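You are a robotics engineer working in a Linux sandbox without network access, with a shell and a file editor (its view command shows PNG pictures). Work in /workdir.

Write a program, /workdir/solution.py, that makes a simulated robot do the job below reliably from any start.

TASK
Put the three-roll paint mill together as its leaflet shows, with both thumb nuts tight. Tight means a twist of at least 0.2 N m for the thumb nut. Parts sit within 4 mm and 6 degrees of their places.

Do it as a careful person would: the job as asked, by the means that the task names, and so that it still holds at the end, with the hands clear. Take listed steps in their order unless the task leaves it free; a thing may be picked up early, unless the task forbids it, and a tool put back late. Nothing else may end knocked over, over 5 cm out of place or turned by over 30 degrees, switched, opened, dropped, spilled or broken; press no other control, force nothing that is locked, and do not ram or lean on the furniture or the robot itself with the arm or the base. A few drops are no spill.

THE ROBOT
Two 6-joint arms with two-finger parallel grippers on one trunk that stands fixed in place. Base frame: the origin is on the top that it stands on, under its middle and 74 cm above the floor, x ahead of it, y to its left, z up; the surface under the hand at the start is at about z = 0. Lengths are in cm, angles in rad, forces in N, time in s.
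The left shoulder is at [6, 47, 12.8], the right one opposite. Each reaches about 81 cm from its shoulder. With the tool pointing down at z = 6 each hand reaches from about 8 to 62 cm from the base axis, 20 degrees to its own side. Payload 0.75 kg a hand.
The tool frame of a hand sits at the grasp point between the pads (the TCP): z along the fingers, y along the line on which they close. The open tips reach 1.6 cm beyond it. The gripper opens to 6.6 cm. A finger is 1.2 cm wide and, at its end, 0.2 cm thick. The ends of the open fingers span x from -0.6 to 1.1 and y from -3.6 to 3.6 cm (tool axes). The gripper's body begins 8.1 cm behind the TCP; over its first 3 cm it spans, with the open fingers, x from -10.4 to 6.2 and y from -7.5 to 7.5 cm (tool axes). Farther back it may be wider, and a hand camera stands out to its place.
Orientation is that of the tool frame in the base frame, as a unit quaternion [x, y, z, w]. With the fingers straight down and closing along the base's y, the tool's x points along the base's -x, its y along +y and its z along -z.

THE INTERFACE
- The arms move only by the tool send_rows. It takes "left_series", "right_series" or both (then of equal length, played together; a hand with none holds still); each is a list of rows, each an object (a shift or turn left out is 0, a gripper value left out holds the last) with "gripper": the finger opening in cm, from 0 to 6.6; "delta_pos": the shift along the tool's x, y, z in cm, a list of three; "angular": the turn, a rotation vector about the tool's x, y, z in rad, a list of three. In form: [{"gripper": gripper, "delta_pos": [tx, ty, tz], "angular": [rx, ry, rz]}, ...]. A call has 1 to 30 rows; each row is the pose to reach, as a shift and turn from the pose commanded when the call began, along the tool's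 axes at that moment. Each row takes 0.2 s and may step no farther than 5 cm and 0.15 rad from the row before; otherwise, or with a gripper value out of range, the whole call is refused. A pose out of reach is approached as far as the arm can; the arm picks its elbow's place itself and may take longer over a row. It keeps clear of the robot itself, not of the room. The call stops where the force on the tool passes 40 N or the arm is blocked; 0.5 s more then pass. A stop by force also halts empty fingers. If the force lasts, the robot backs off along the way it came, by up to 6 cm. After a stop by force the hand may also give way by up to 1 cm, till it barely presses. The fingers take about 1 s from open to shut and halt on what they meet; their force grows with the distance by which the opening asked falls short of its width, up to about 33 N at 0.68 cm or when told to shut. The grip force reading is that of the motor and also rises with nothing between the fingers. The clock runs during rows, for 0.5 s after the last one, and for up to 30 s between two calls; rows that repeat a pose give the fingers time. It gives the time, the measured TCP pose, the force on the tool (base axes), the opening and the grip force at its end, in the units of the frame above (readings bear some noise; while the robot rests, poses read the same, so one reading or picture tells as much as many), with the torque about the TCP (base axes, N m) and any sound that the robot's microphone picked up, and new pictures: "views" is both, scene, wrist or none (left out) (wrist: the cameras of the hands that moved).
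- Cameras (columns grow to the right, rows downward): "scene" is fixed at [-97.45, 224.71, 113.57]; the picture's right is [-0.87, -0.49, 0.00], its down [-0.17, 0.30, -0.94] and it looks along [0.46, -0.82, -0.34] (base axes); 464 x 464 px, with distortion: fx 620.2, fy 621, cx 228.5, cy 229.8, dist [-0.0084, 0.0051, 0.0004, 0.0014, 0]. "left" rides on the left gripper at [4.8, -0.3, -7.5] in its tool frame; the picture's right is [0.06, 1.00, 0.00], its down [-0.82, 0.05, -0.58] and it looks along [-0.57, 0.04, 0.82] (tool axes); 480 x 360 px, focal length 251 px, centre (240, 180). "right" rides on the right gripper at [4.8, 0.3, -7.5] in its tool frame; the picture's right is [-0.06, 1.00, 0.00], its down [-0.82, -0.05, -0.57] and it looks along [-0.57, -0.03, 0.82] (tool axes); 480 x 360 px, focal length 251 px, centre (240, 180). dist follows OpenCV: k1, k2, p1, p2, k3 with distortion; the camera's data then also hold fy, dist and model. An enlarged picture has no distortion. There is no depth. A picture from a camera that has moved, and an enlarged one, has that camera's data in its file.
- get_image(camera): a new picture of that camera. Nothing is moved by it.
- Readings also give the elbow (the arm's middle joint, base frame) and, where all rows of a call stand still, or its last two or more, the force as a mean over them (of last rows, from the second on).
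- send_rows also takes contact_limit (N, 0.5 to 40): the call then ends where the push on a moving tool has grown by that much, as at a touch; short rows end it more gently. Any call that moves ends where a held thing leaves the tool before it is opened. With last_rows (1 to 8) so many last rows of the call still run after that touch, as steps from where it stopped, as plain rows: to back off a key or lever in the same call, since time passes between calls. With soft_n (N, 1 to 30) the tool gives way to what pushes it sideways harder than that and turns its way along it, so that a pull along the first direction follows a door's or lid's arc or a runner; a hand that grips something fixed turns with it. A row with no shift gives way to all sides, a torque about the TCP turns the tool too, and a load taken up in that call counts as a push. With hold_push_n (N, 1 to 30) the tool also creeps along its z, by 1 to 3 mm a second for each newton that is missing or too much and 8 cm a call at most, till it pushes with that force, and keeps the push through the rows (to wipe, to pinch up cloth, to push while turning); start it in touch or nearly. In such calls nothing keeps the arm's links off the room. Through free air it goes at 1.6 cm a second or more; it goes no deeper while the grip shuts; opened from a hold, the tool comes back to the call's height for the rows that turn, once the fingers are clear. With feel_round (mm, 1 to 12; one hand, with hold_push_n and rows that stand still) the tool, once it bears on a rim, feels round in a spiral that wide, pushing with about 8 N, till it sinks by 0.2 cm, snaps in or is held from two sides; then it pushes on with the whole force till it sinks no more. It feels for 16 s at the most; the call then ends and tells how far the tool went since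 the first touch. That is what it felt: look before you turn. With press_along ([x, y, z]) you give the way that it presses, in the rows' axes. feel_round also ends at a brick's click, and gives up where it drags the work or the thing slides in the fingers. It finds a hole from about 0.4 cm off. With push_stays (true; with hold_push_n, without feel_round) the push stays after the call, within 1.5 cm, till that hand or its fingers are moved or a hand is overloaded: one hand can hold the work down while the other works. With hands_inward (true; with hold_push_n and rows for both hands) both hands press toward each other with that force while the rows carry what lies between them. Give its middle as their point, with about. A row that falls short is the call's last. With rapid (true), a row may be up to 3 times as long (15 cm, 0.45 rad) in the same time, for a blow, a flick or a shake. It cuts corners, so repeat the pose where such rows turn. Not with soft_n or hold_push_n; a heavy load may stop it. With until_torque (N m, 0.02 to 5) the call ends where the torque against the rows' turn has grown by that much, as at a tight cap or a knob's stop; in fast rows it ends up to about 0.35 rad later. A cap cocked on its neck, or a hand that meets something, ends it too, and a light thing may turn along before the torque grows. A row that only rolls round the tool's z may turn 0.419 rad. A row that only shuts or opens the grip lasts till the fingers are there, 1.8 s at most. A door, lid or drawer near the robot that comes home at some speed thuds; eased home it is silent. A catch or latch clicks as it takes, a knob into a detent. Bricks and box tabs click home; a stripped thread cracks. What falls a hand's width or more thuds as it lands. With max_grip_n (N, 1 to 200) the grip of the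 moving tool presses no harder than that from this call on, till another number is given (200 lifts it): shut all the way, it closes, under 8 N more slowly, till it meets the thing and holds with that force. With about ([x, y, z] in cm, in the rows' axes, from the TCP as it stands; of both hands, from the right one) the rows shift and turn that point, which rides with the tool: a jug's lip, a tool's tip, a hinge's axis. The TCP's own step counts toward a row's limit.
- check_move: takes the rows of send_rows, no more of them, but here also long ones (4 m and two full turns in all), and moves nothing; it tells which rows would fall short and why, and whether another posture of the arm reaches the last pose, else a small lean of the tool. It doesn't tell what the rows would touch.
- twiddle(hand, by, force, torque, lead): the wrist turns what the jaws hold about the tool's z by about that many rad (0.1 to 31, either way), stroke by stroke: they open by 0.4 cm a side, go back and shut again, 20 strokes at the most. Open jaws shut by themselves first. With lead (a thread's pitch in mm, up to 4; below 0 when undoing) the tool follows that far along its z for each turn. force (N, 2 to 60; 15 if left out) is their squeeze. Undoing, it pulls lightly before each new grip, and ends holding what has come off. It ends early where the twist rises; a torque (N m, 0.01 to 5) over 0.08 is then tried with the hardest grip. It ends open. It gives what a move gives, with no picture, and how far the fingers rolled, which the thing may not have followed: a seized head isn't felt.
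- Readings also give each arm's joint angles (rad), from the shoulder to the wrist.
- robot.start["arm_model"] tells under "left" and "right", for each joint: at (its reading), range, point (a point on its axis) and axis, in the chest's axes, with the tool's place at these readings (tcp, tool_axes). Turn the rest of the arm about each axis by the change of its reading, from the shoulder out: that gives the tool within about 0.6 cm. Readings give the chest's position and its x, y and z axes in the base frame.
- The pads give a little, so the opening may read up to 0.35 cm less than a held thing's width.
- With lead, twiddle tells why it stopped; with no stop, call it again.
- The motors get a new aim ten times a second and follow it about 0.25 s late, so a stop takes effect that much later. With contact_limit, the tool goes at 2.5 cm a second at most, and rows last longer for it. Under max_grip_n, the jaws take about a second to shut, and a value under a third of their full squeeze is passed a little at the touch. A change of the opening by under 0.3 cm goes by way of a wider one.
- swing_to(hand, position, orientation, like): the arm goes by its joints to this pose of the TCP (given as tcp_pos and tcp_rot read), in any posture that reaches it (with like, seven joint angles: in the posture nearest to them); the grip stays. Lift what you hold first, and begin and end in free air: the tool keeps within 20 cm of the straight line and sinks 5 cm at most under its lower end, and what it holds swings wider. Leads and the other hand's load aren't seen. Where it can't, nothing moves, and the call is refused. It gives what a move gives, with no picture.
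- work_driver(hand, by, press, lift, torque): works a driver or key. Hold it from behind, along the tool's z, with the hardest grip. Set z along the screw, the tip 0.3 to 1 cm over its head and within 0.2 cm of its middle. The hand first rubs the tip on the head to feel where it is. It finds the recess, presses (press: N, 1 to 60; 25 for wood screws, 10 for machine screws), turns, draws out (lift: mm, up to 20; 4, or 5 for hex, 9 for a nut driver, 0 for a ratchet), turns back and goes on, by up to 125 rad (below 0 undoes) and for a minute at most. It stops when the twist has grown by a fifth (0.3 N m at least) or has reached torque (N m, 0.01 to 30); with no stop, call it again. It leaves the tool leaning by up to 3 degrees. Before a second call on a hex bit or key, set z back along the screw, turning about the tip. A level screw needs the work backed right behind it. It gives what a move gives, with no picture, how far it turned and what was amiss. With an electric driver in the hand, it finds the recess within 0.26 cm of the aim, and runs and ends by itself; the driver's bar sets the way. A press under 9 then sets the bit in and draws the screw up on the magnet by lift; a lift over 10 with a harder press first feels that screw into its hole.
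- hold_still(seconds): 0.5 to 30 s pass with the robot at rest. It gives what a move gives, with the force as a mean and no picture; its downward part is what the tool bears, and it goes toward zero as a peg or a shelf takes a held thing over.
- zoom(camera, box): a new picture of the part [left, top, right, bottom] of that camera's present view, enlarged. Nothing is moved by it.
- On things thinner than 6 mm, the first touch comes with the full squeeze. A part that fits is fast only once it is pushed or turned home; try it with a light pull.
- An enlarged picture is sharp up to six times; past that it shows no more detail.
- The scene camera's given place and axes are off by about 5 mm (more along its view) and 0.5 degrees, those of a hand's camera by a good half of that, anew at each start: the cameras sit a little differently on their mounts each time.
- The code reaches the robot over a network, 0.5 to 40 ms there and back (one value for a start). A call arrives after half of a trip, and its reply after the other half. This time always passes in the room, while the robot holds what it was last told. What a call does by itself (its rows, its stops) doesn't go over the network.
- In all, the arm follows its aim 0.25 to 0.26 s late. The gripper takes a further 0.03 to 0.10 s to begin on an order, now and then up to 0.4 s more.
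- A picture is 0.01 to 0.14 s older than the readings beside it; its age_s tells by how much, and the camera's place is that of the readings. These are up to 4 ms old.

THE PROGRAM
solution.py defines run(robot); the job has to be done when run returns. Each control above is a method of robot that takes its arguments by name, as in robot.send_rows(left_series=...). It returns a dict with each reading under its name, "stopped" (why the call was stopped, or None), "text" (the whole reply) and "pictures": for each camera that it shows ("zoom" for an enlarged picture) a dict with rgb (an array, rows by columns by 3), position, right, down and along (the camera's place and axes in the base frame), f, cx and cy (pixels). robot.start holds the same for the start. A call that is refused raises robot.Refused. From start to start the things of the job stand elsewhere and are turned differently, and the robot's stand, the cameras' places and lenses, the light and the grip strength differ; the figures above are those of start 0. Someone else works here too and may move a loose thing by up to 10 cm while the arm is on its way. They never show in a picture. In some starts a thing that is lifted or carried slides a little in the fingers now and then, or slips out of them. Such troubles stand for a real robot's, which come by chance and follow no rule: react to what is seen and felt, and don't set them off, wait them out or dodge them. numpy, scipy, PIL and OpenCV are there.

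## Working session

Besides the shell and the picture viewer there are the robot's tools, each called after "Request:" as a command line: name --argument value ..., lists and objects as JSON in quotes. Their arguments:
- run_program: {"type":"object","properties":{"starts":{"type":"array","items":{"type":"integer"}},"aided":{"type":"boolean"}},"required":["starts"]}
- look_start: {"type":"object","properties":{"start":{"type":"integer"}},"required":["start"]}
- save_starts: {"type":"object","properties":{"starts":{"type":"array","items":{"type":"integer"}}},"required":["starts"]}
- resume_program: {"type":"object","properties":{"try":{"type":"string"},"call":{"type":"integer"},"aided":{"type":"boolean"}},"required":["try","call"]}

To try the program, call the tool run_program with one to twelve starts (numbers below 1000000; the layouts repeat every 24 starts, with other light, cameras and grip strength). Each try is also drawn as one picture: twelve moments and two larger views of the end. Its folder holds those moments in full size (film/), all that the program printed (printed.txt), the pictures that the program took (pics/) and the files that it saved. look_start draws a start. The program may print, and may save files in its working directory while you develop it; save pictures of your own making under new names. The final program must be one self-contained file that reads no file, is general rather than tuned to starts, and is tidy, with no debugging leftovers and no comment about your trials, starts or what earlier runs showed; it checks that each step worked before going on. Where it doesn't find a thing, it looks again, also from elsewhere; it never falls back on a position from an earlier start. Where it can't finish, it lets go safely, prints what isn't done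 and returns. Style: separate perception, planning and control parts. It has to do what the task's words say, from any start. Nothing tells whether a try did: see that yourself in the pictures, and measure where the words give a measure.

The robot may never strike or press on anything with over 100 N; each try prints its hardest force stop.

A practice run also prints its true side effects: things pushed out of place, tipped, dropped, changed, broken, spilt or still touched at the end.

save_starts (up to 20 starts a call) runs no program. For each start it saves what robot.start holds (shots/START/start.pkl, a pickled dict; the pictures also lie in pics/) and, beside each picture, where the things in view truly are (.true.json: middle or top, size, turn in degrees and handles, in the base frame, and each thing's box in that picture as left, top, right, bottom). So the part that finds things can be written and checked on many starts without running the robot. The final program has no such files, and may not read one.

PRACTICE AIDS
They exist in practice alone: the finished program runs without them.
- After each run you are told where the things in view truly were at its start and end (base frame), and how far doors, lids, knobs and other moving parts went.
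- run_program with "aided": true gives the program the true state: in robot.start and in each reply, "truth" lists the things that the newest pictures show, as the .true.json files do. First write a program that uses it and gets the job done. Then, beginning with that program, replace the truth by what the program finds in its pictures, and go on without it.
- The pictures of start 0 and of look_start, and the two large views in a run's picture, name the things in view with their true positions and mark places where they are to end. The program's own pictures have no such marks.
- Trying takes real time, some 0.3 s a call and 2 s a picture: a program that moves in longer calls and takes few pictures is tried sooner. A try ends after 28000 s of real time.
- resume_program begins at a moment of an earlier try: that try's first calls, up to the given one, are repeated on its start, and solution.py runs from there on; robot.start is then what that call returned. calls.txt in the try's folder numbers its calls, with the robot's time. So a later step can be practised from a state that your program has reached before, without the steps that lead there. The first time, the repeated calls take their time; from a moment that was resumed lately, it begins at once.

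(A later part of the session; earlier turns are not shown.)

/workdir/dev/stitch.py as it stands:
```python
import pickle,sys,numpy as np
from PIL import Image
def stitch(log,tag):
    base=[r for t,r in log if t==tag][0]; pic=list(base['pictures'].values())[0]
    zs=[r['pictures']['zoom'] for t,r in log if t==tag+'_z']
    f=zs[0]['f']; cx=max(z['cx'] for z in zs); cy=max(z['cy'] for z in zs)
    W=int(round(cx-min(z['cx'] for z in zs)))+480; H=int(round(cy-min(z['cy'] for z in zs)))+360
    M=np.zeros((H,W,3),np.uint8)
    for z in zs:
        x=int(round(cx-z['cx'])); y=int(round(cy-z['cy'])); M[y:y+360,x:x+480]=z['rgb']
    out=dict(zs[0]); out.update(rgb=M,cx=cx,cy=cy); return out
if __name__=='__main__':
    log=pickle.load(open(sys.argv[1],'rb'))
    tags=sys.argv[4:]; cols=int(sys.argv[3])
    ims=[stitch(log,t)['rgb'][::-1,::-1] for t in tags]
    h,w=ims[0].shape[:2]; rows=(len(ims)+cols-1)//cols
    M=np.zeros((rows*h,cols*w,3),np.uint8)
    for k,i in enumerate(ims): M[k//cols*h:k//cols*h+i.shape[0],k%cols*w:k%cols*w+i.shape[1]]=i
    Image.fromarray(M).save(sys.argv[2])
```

View /tmp/m0.png

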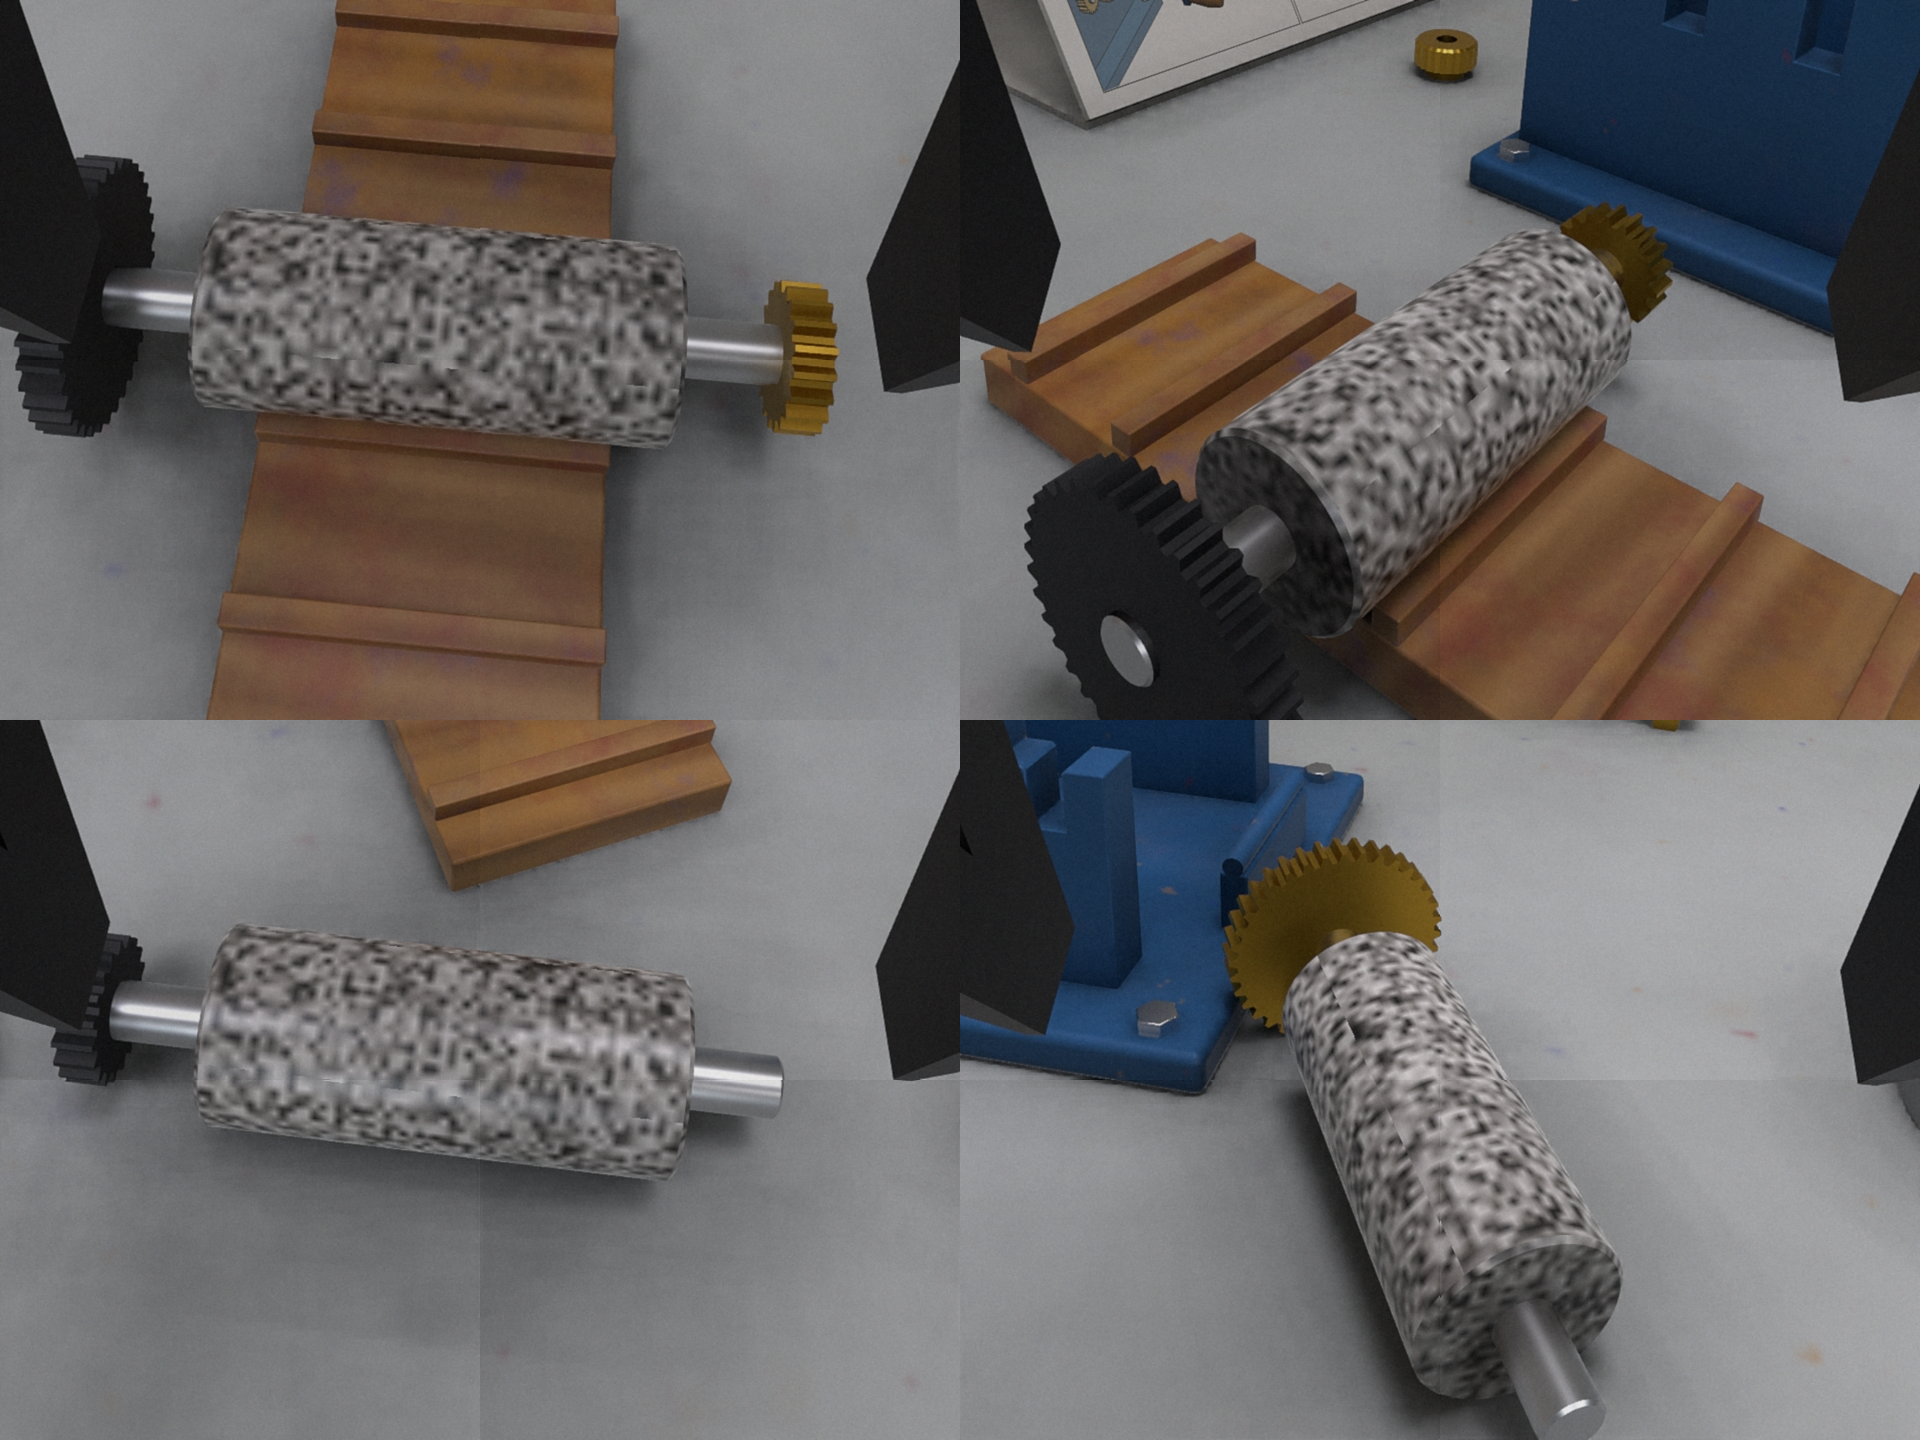

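View /tmp/m1.png

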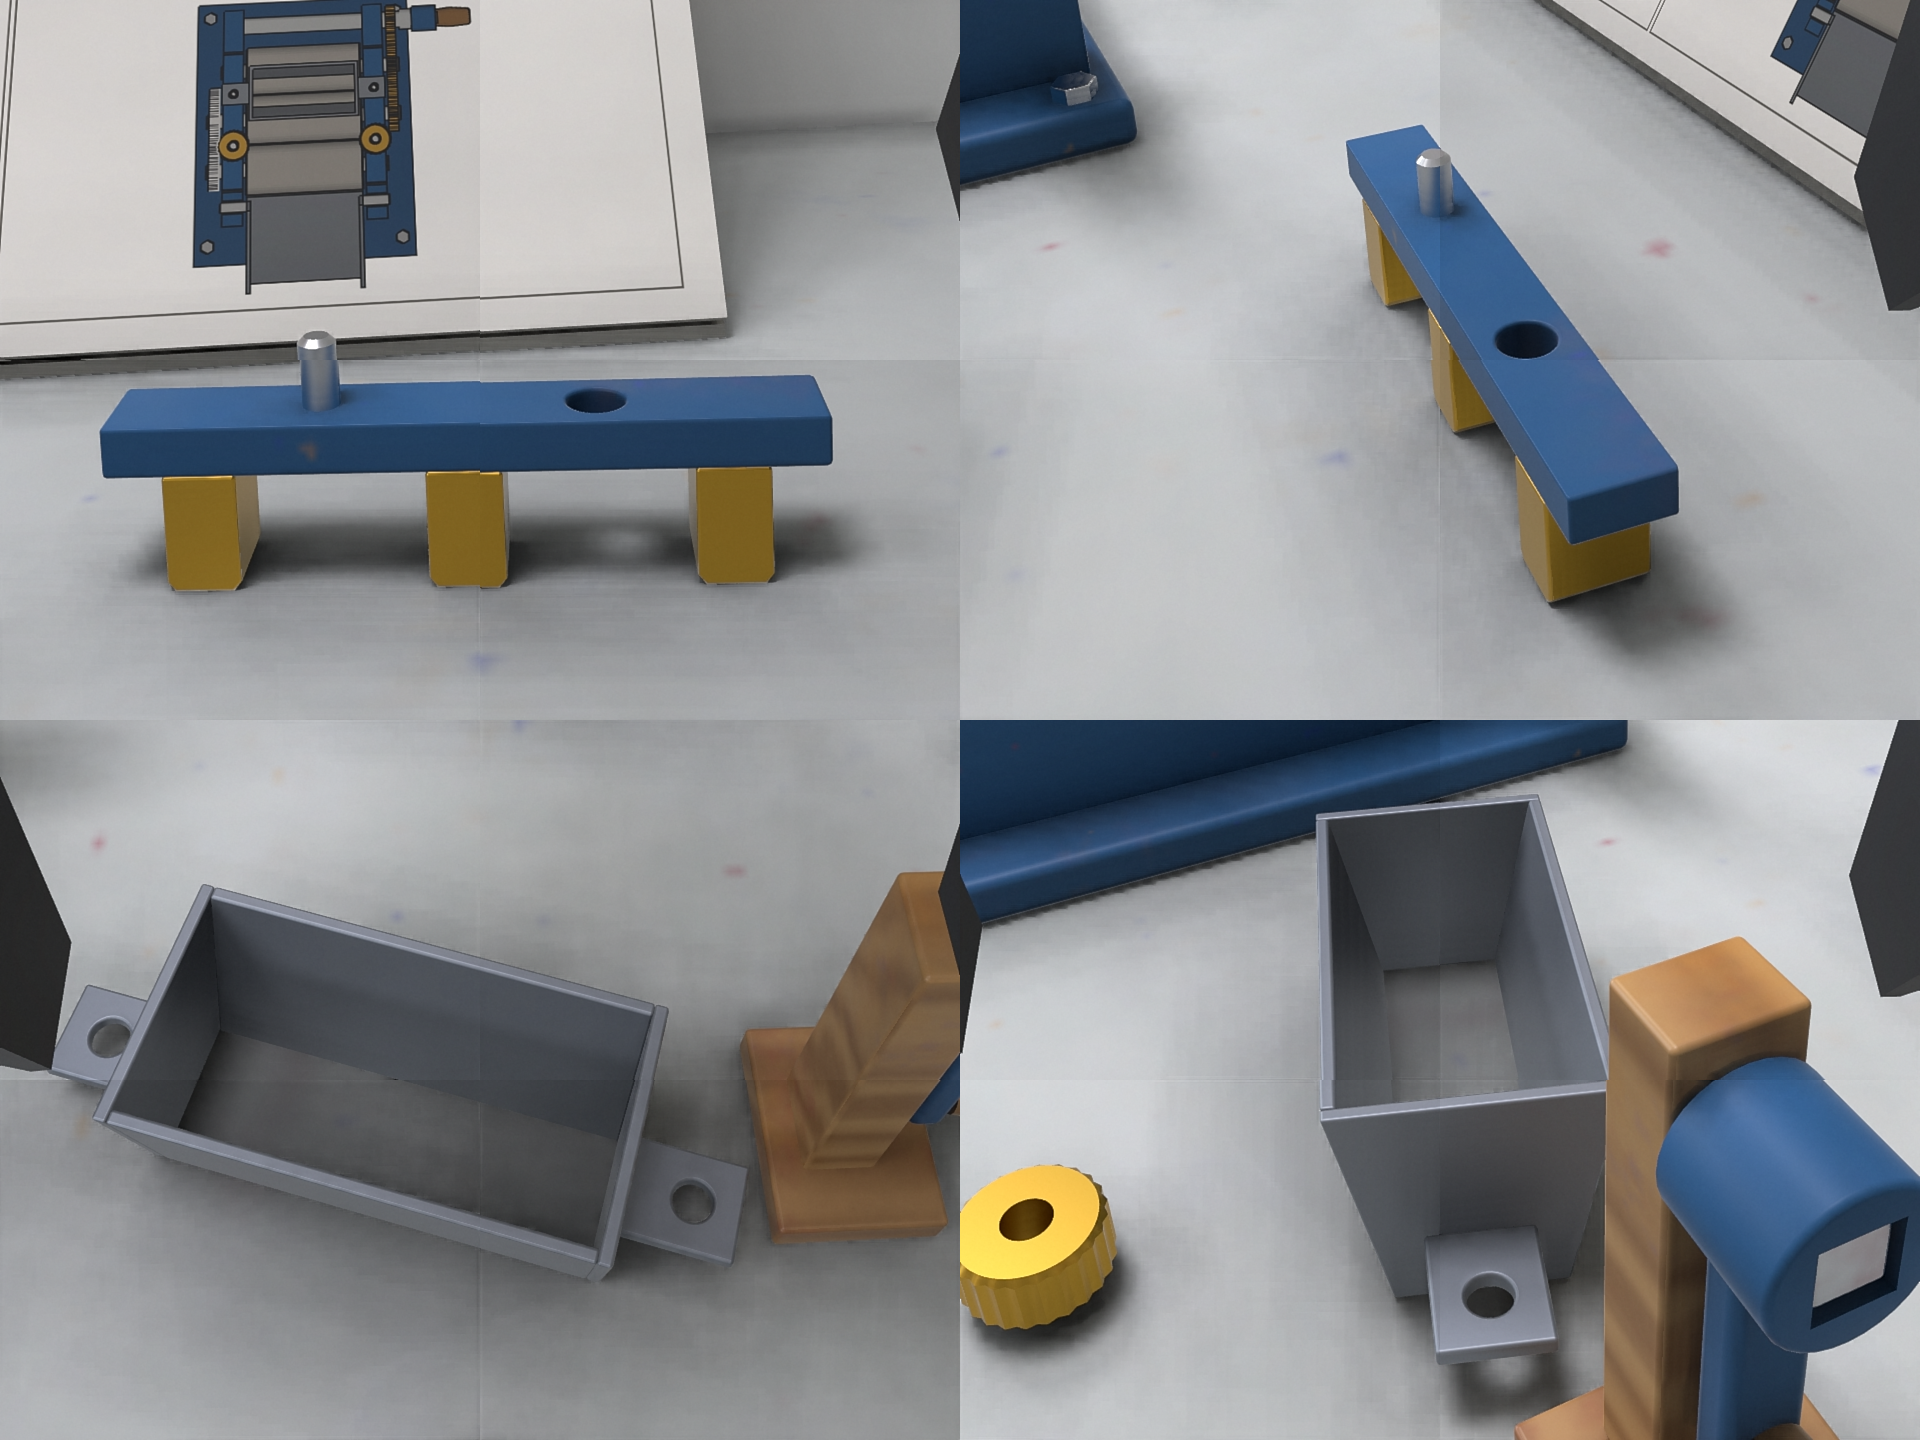

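View /tmp/m2.png

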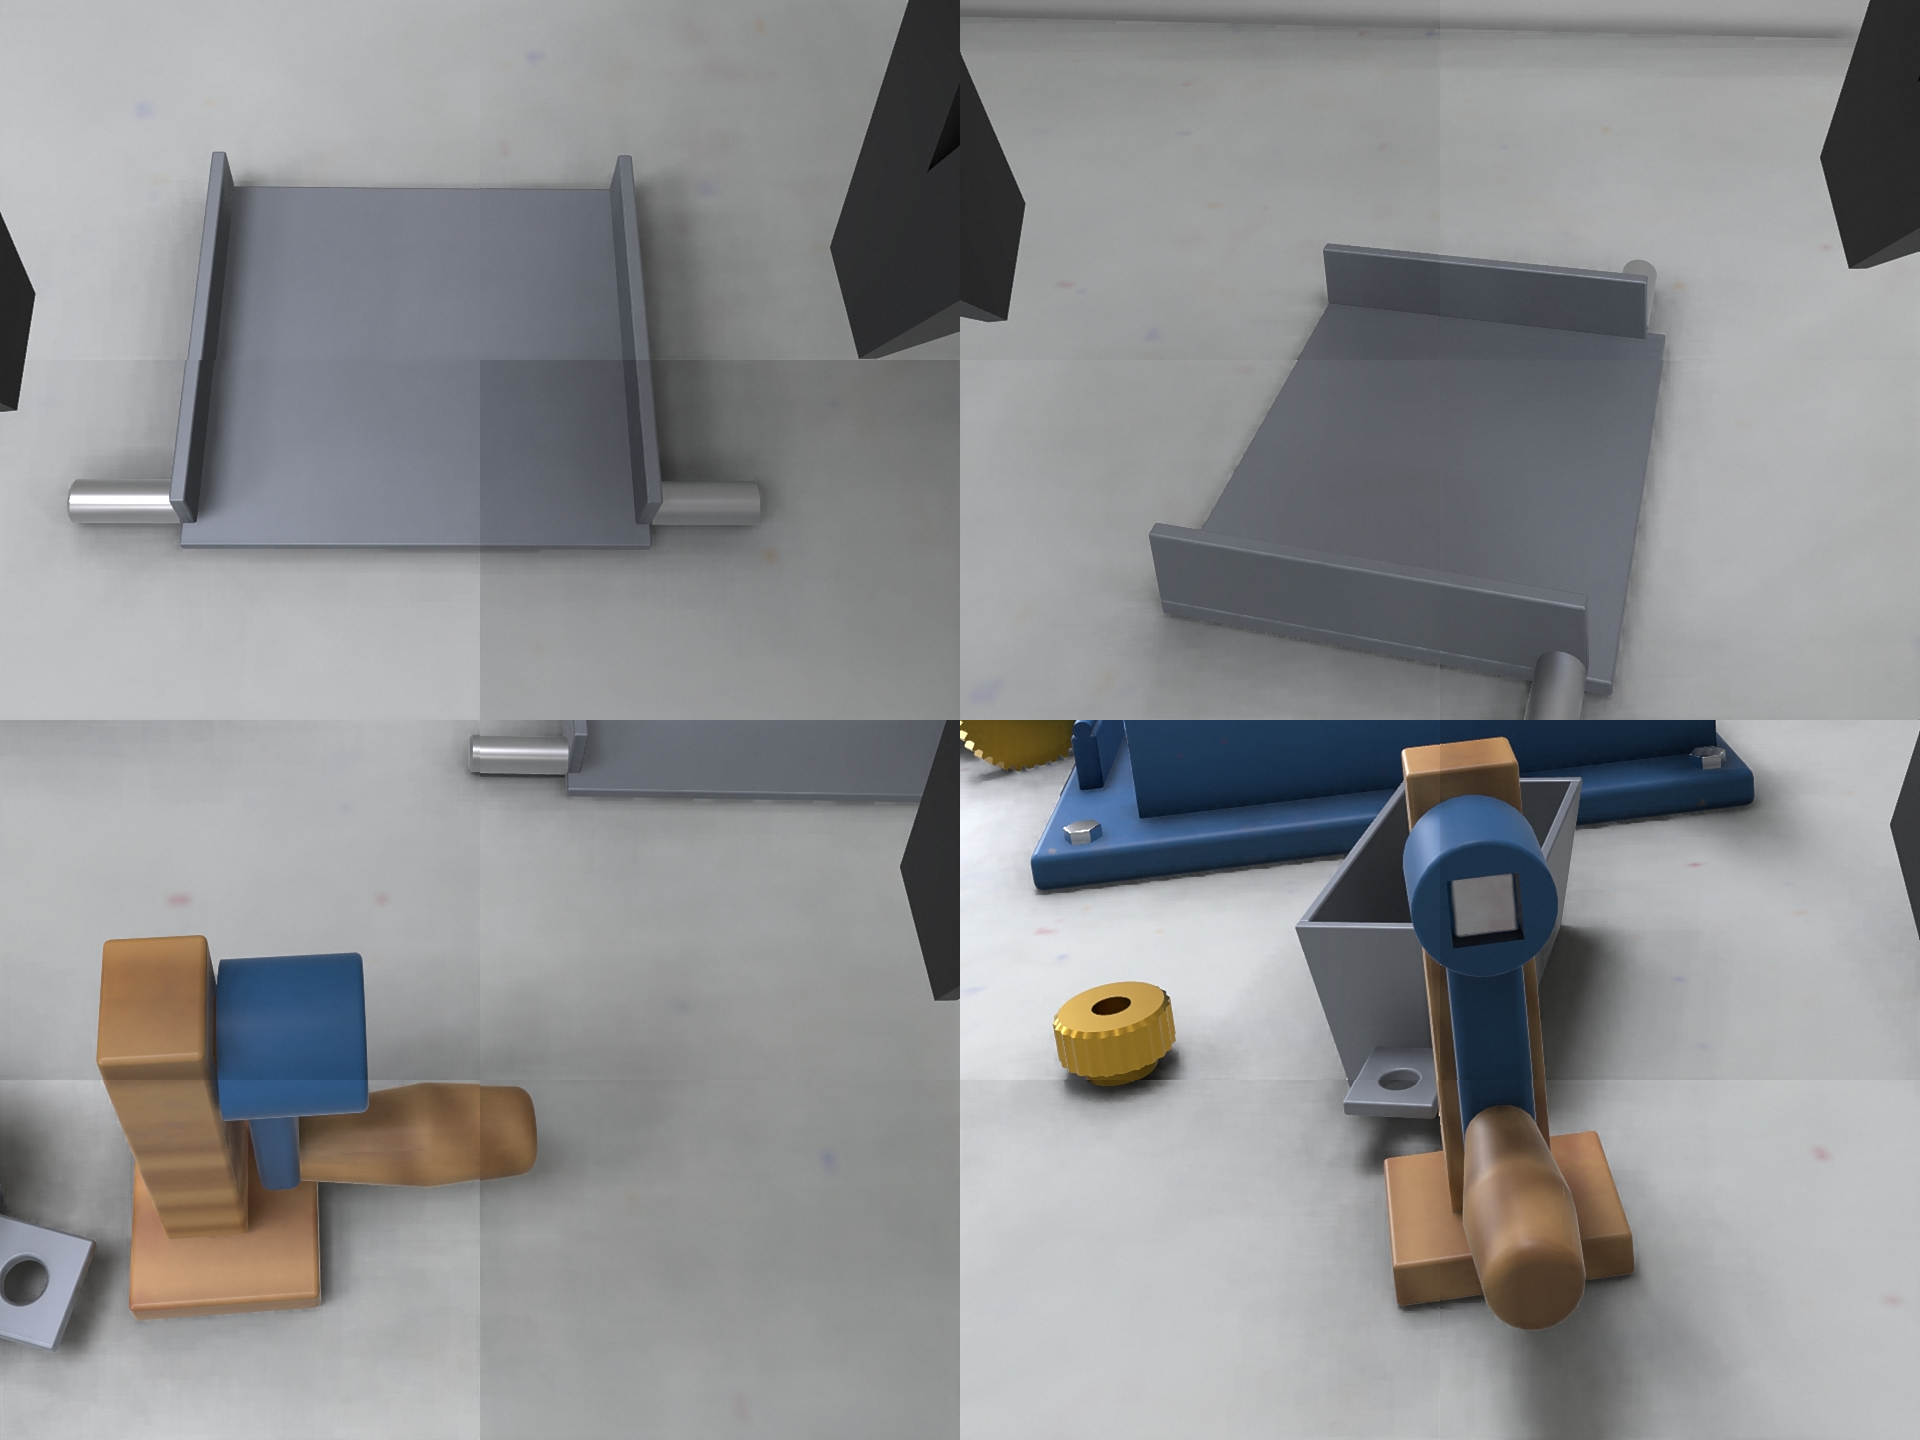

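```bash
cd /workdir; cat > dev/ba0.py <<'EOF'
import pickle,numpy as np,sys
sys.path.insert(0,'dev')
from stitch import stitch
from scipy.optimize import least_squares
from scipy.spatial.transform import Rotation as Rot
log=pickle.load(open('runs/005_start0/log.pkl','rb'))
V=[stitch(log,f'f{k}') for k in range(4)]
off=[(0,0),(960,0),(0,720),(960,720)]
obs={0:dict(sL=(225,393),sR=(591,367),bFL=(214,692),bFR=(625,645),rLo=(242,126),rLi=(281,125),rRi=(517,116),rRo=(555,115),fLo=(215,643),fLi=(267,638),fRi=(576,602),fRo=(623,598)),
1:dict(sL=(1367,127),sR=(1370,357),bFL=(1225,271),bFR=(1164,592),bRR=(1698,541),rLi=(1644,167),rLo=(1635,145),rRi=(1731,360),rRo=(1748,402),fLi=(1225,226),fLo=(1228,201),fRi=(1180,432),fRo=(1173,476),cRo=(1218,557),cLi=(1252,314)),
2:dict(sL=(270,913),sR=(523,1092),bFL=(103,1190),bRR=(708,1106),rLi=(499,849),rLo=(474,835),rRi=(692,946),fLi=(131,1107),fLo=(116,1088),fRi=(334,1325),fRo=(362,1358),cLi=(181,1210)),
3:dict(sL=(1204,1025),sR=(1568,1006),rLo=(1251,936),rLi=(1283,935),rRi=(1494,925),rRo=(1526,924),fLo=(1141,1311),fLi=(1208,1308),fRi=(1577,1279),fRo=(1646,1276))}
names='zs yi yo xr zr xf zf xbf xbr yb zb'.split()
p0=[11,4.7,6.3,9.5,8.5,-8,7,-10,9,7.5,1.3]
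def pts(p):
    zs,yi,yo,xr,zr,xf,zf,xbf,xbr,yb,zb=p; ys=(yi+yo)/2
    return dict(sL=(-2.05,ys,zs),sR=(-2.05,-ys,zs),bFL=(xbf,yb,zb),bFR=(xbf,-yb,zb),bRR=(xbr,-yb,zb),rLo=(xr,yo,zr),rLi=(xr,yi,zr),rRi=(xr,-yi,zr),rRo=(xr,-yo,zr),fLo=(xf,yo,zf),fLi=(xf,yi,zf),fRi=(xf,-yi,zf),fRo=(xf,-yo,zf),cRo=(xf,-yo,1.0),cLi=(xf,yi,1.0))
def cam(x,k):
    v=V[k]; R=np.column_stack([v['right'],v['down'],v['along']]); d=x[14+6*k:20+6*k]
    return Rot.from_rotvec(d[3:]).as_matrix()@R, v['position']+d[:3]-x[11:14]
def res(x):
    P=pts(x[:11]); r=[]
    for k in range(4):
        R,t=cam(x,k); v=V[k]
        for n,(a,b) in obs[k].items():
            c=R.T@(np.array(P[n])-t)
            r+= [v['cx']+v['f']*c[0]/c[2]-(959.5-(a-off[k][0])), v['cy']+v['f']*c[1]/c[2]-(719.5-(b-off[k][1]))]
        r+=list(x[14+6*k:17+6*k]/0.5)
    return np.array(r)
x=least_squares(res,np.r_[p0,33,-4,0,np.zeros(24)]).x
print(dict(zip(names,x[:11].round(2))),x[11:14],np.abs(res(x)).max())
for k in range(4): print(x[14+6*k:17+6*k].round(2),np.degrees(x[17+6*k:20+6*k]).round(2))
def back(k,a,b,ax,val):
    R,t=cam(x,k); v=V[k]
    d=R@np.array([(959.5-(a-off[k][0])-v['cx'])/v['f'],(719.5-(b-off[k][1])-v['cy'])/v['f'],1])
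    return (t+d*(val-t[ax])/d[ax]).round(2)
for ab in [(1209,474),(1220,497),(1245,496),(1240,470),(1258,469),(1247,423),(1279,422),(1298,473),(1337,471),(1327,408),(1421,403),(1426,462),(1466,460),(1467,400),(1559,396),(1554,451),(1590,449),(1606,394),(1636,392),(1634,410)]:
    print(ab,back(1,*ab,1,-x[2]))
print('base',back(1,1123,628,2,1),back(1,1200,266,2,1),back(2,737,1112,2,1),back(0,654,688,2,1),back(0,305,201,2,1))
print('shaft',back(1,1610,190,1,x[1]),back(2,483,882,1,x[1]))
for ab in [(400,152),(400,181),(560,128),(585,128),(590,137),(612,137),(612,177),(661,141),(661,168),(585,187)]: print(ab,back(0,*ab,2,7.2))
print('ridge',back(0,339,692,2,3),back(0,515,672,2,3),back(1,1196,320,2,3),back(1,1165,447,2,3))
EOF
python3 dev/ba0.py
```

```text
{'zs': np.float64(11.02), 'yi': np.float64(4.85), 'yo': np.float64(6.35), 'xr': np.float64(9.32), 'zr': np.float64(8.31), 'xf': np.float64(-8.54), 'zf': np.float64(7.0), 'xbf': np.float64(-10.15), 'xbr': np.float64(8.69), 'yb': np.float64(7.52), 'zb': np.float64(1.33)} [32.96230512 -3.6907961   0.15091046] 8.325445123236477
[-0.03  0.22 -0.3 ] [-3.02  0.33 -1.95]
[0.14 0.21 0.06] [-2.93  1.16 -0.57]
[-0.04 -0.36 -0.14] [-1.4  -0.52 -0.8 ]
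[-0.07 -0.07  0.37] [-0.36 -1.31 -1.15]
(1209, 474) [-7.47 -6.35  6.86]
(1220, 497) [-7.47 -6.35  5.37]
(1245, 496) [-6.68 -6.35  5.28]
(1240, 470) [-6.49 -6.35  6.93]
(1258, 469) [-5.94 -6.35  6.9 ]
(1247, 423) [-5.75 -6.35  9.51]
(1279, 422) [-4.84 -6.35  9.41]
(1298, 473) [-4.76 -6.35  6.43]
(1337, 471) [-3.54 -6.35  6.34]
(1327, 408) [-3.37 -6.35  9.91]
(1421, 403) [-0.67 -6.35  9.74]
(1426, 462) [-0.69 -6.35  6.39]
(1466, 460) [ 0.59 -6.35  6.29]
(1467, 400) [ 0.67 -6.35  9.69]
(1559, 396) [ 3.39 -6.35  9.47]
(1554, 451) [ 3.43 -6.35  6.34]
(1590, 449) [ 4.61 -6.35  6.26]
(1606, 394) [ 4.8  -6.35  9.35]
(1636, 392) [ 5.7  -6.35  9.32]
(1634, 410) [ 5.77 -6.35  8.34]
base [-11.45  -8.41   1.  ] [-11.58   8.34   1.  ] [ 9.53 -8.52  1.  ] [-11.63  -8.44   1.  ] [9.66 4.81 1.  ]
shaft [7.96 4.85 7.19] [8.26 4.85 7.03]
(400, 152) [8.47 0.08 7.2 ]
(400, 181) [7.08 0.14 7.2 ]
(560, 128) [ 9.36 -6.87  7.2 ]
(585, 128) [ 9.31 -7.98  7.2 ]
(590, 137) [ 8.84 -8.12  7.2 ]
(612, 137) [ 8.79 -9.09  7.2 ]
(612, 177) [ 6.82 -8.73  7.2 ]
(661, 141) [  8.49 -11.22   7.2 ]
(661, 168) [  7.14 -10.93   7.2 ]
(585, 187) [ 6.4 -7.5  7.2]
ridge [-10.46   3.     3.  ] [-10.47  -3.09   3.  ] [-10.42   3.14   3.  ] [-10.57  -2.93   3.  ]
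```

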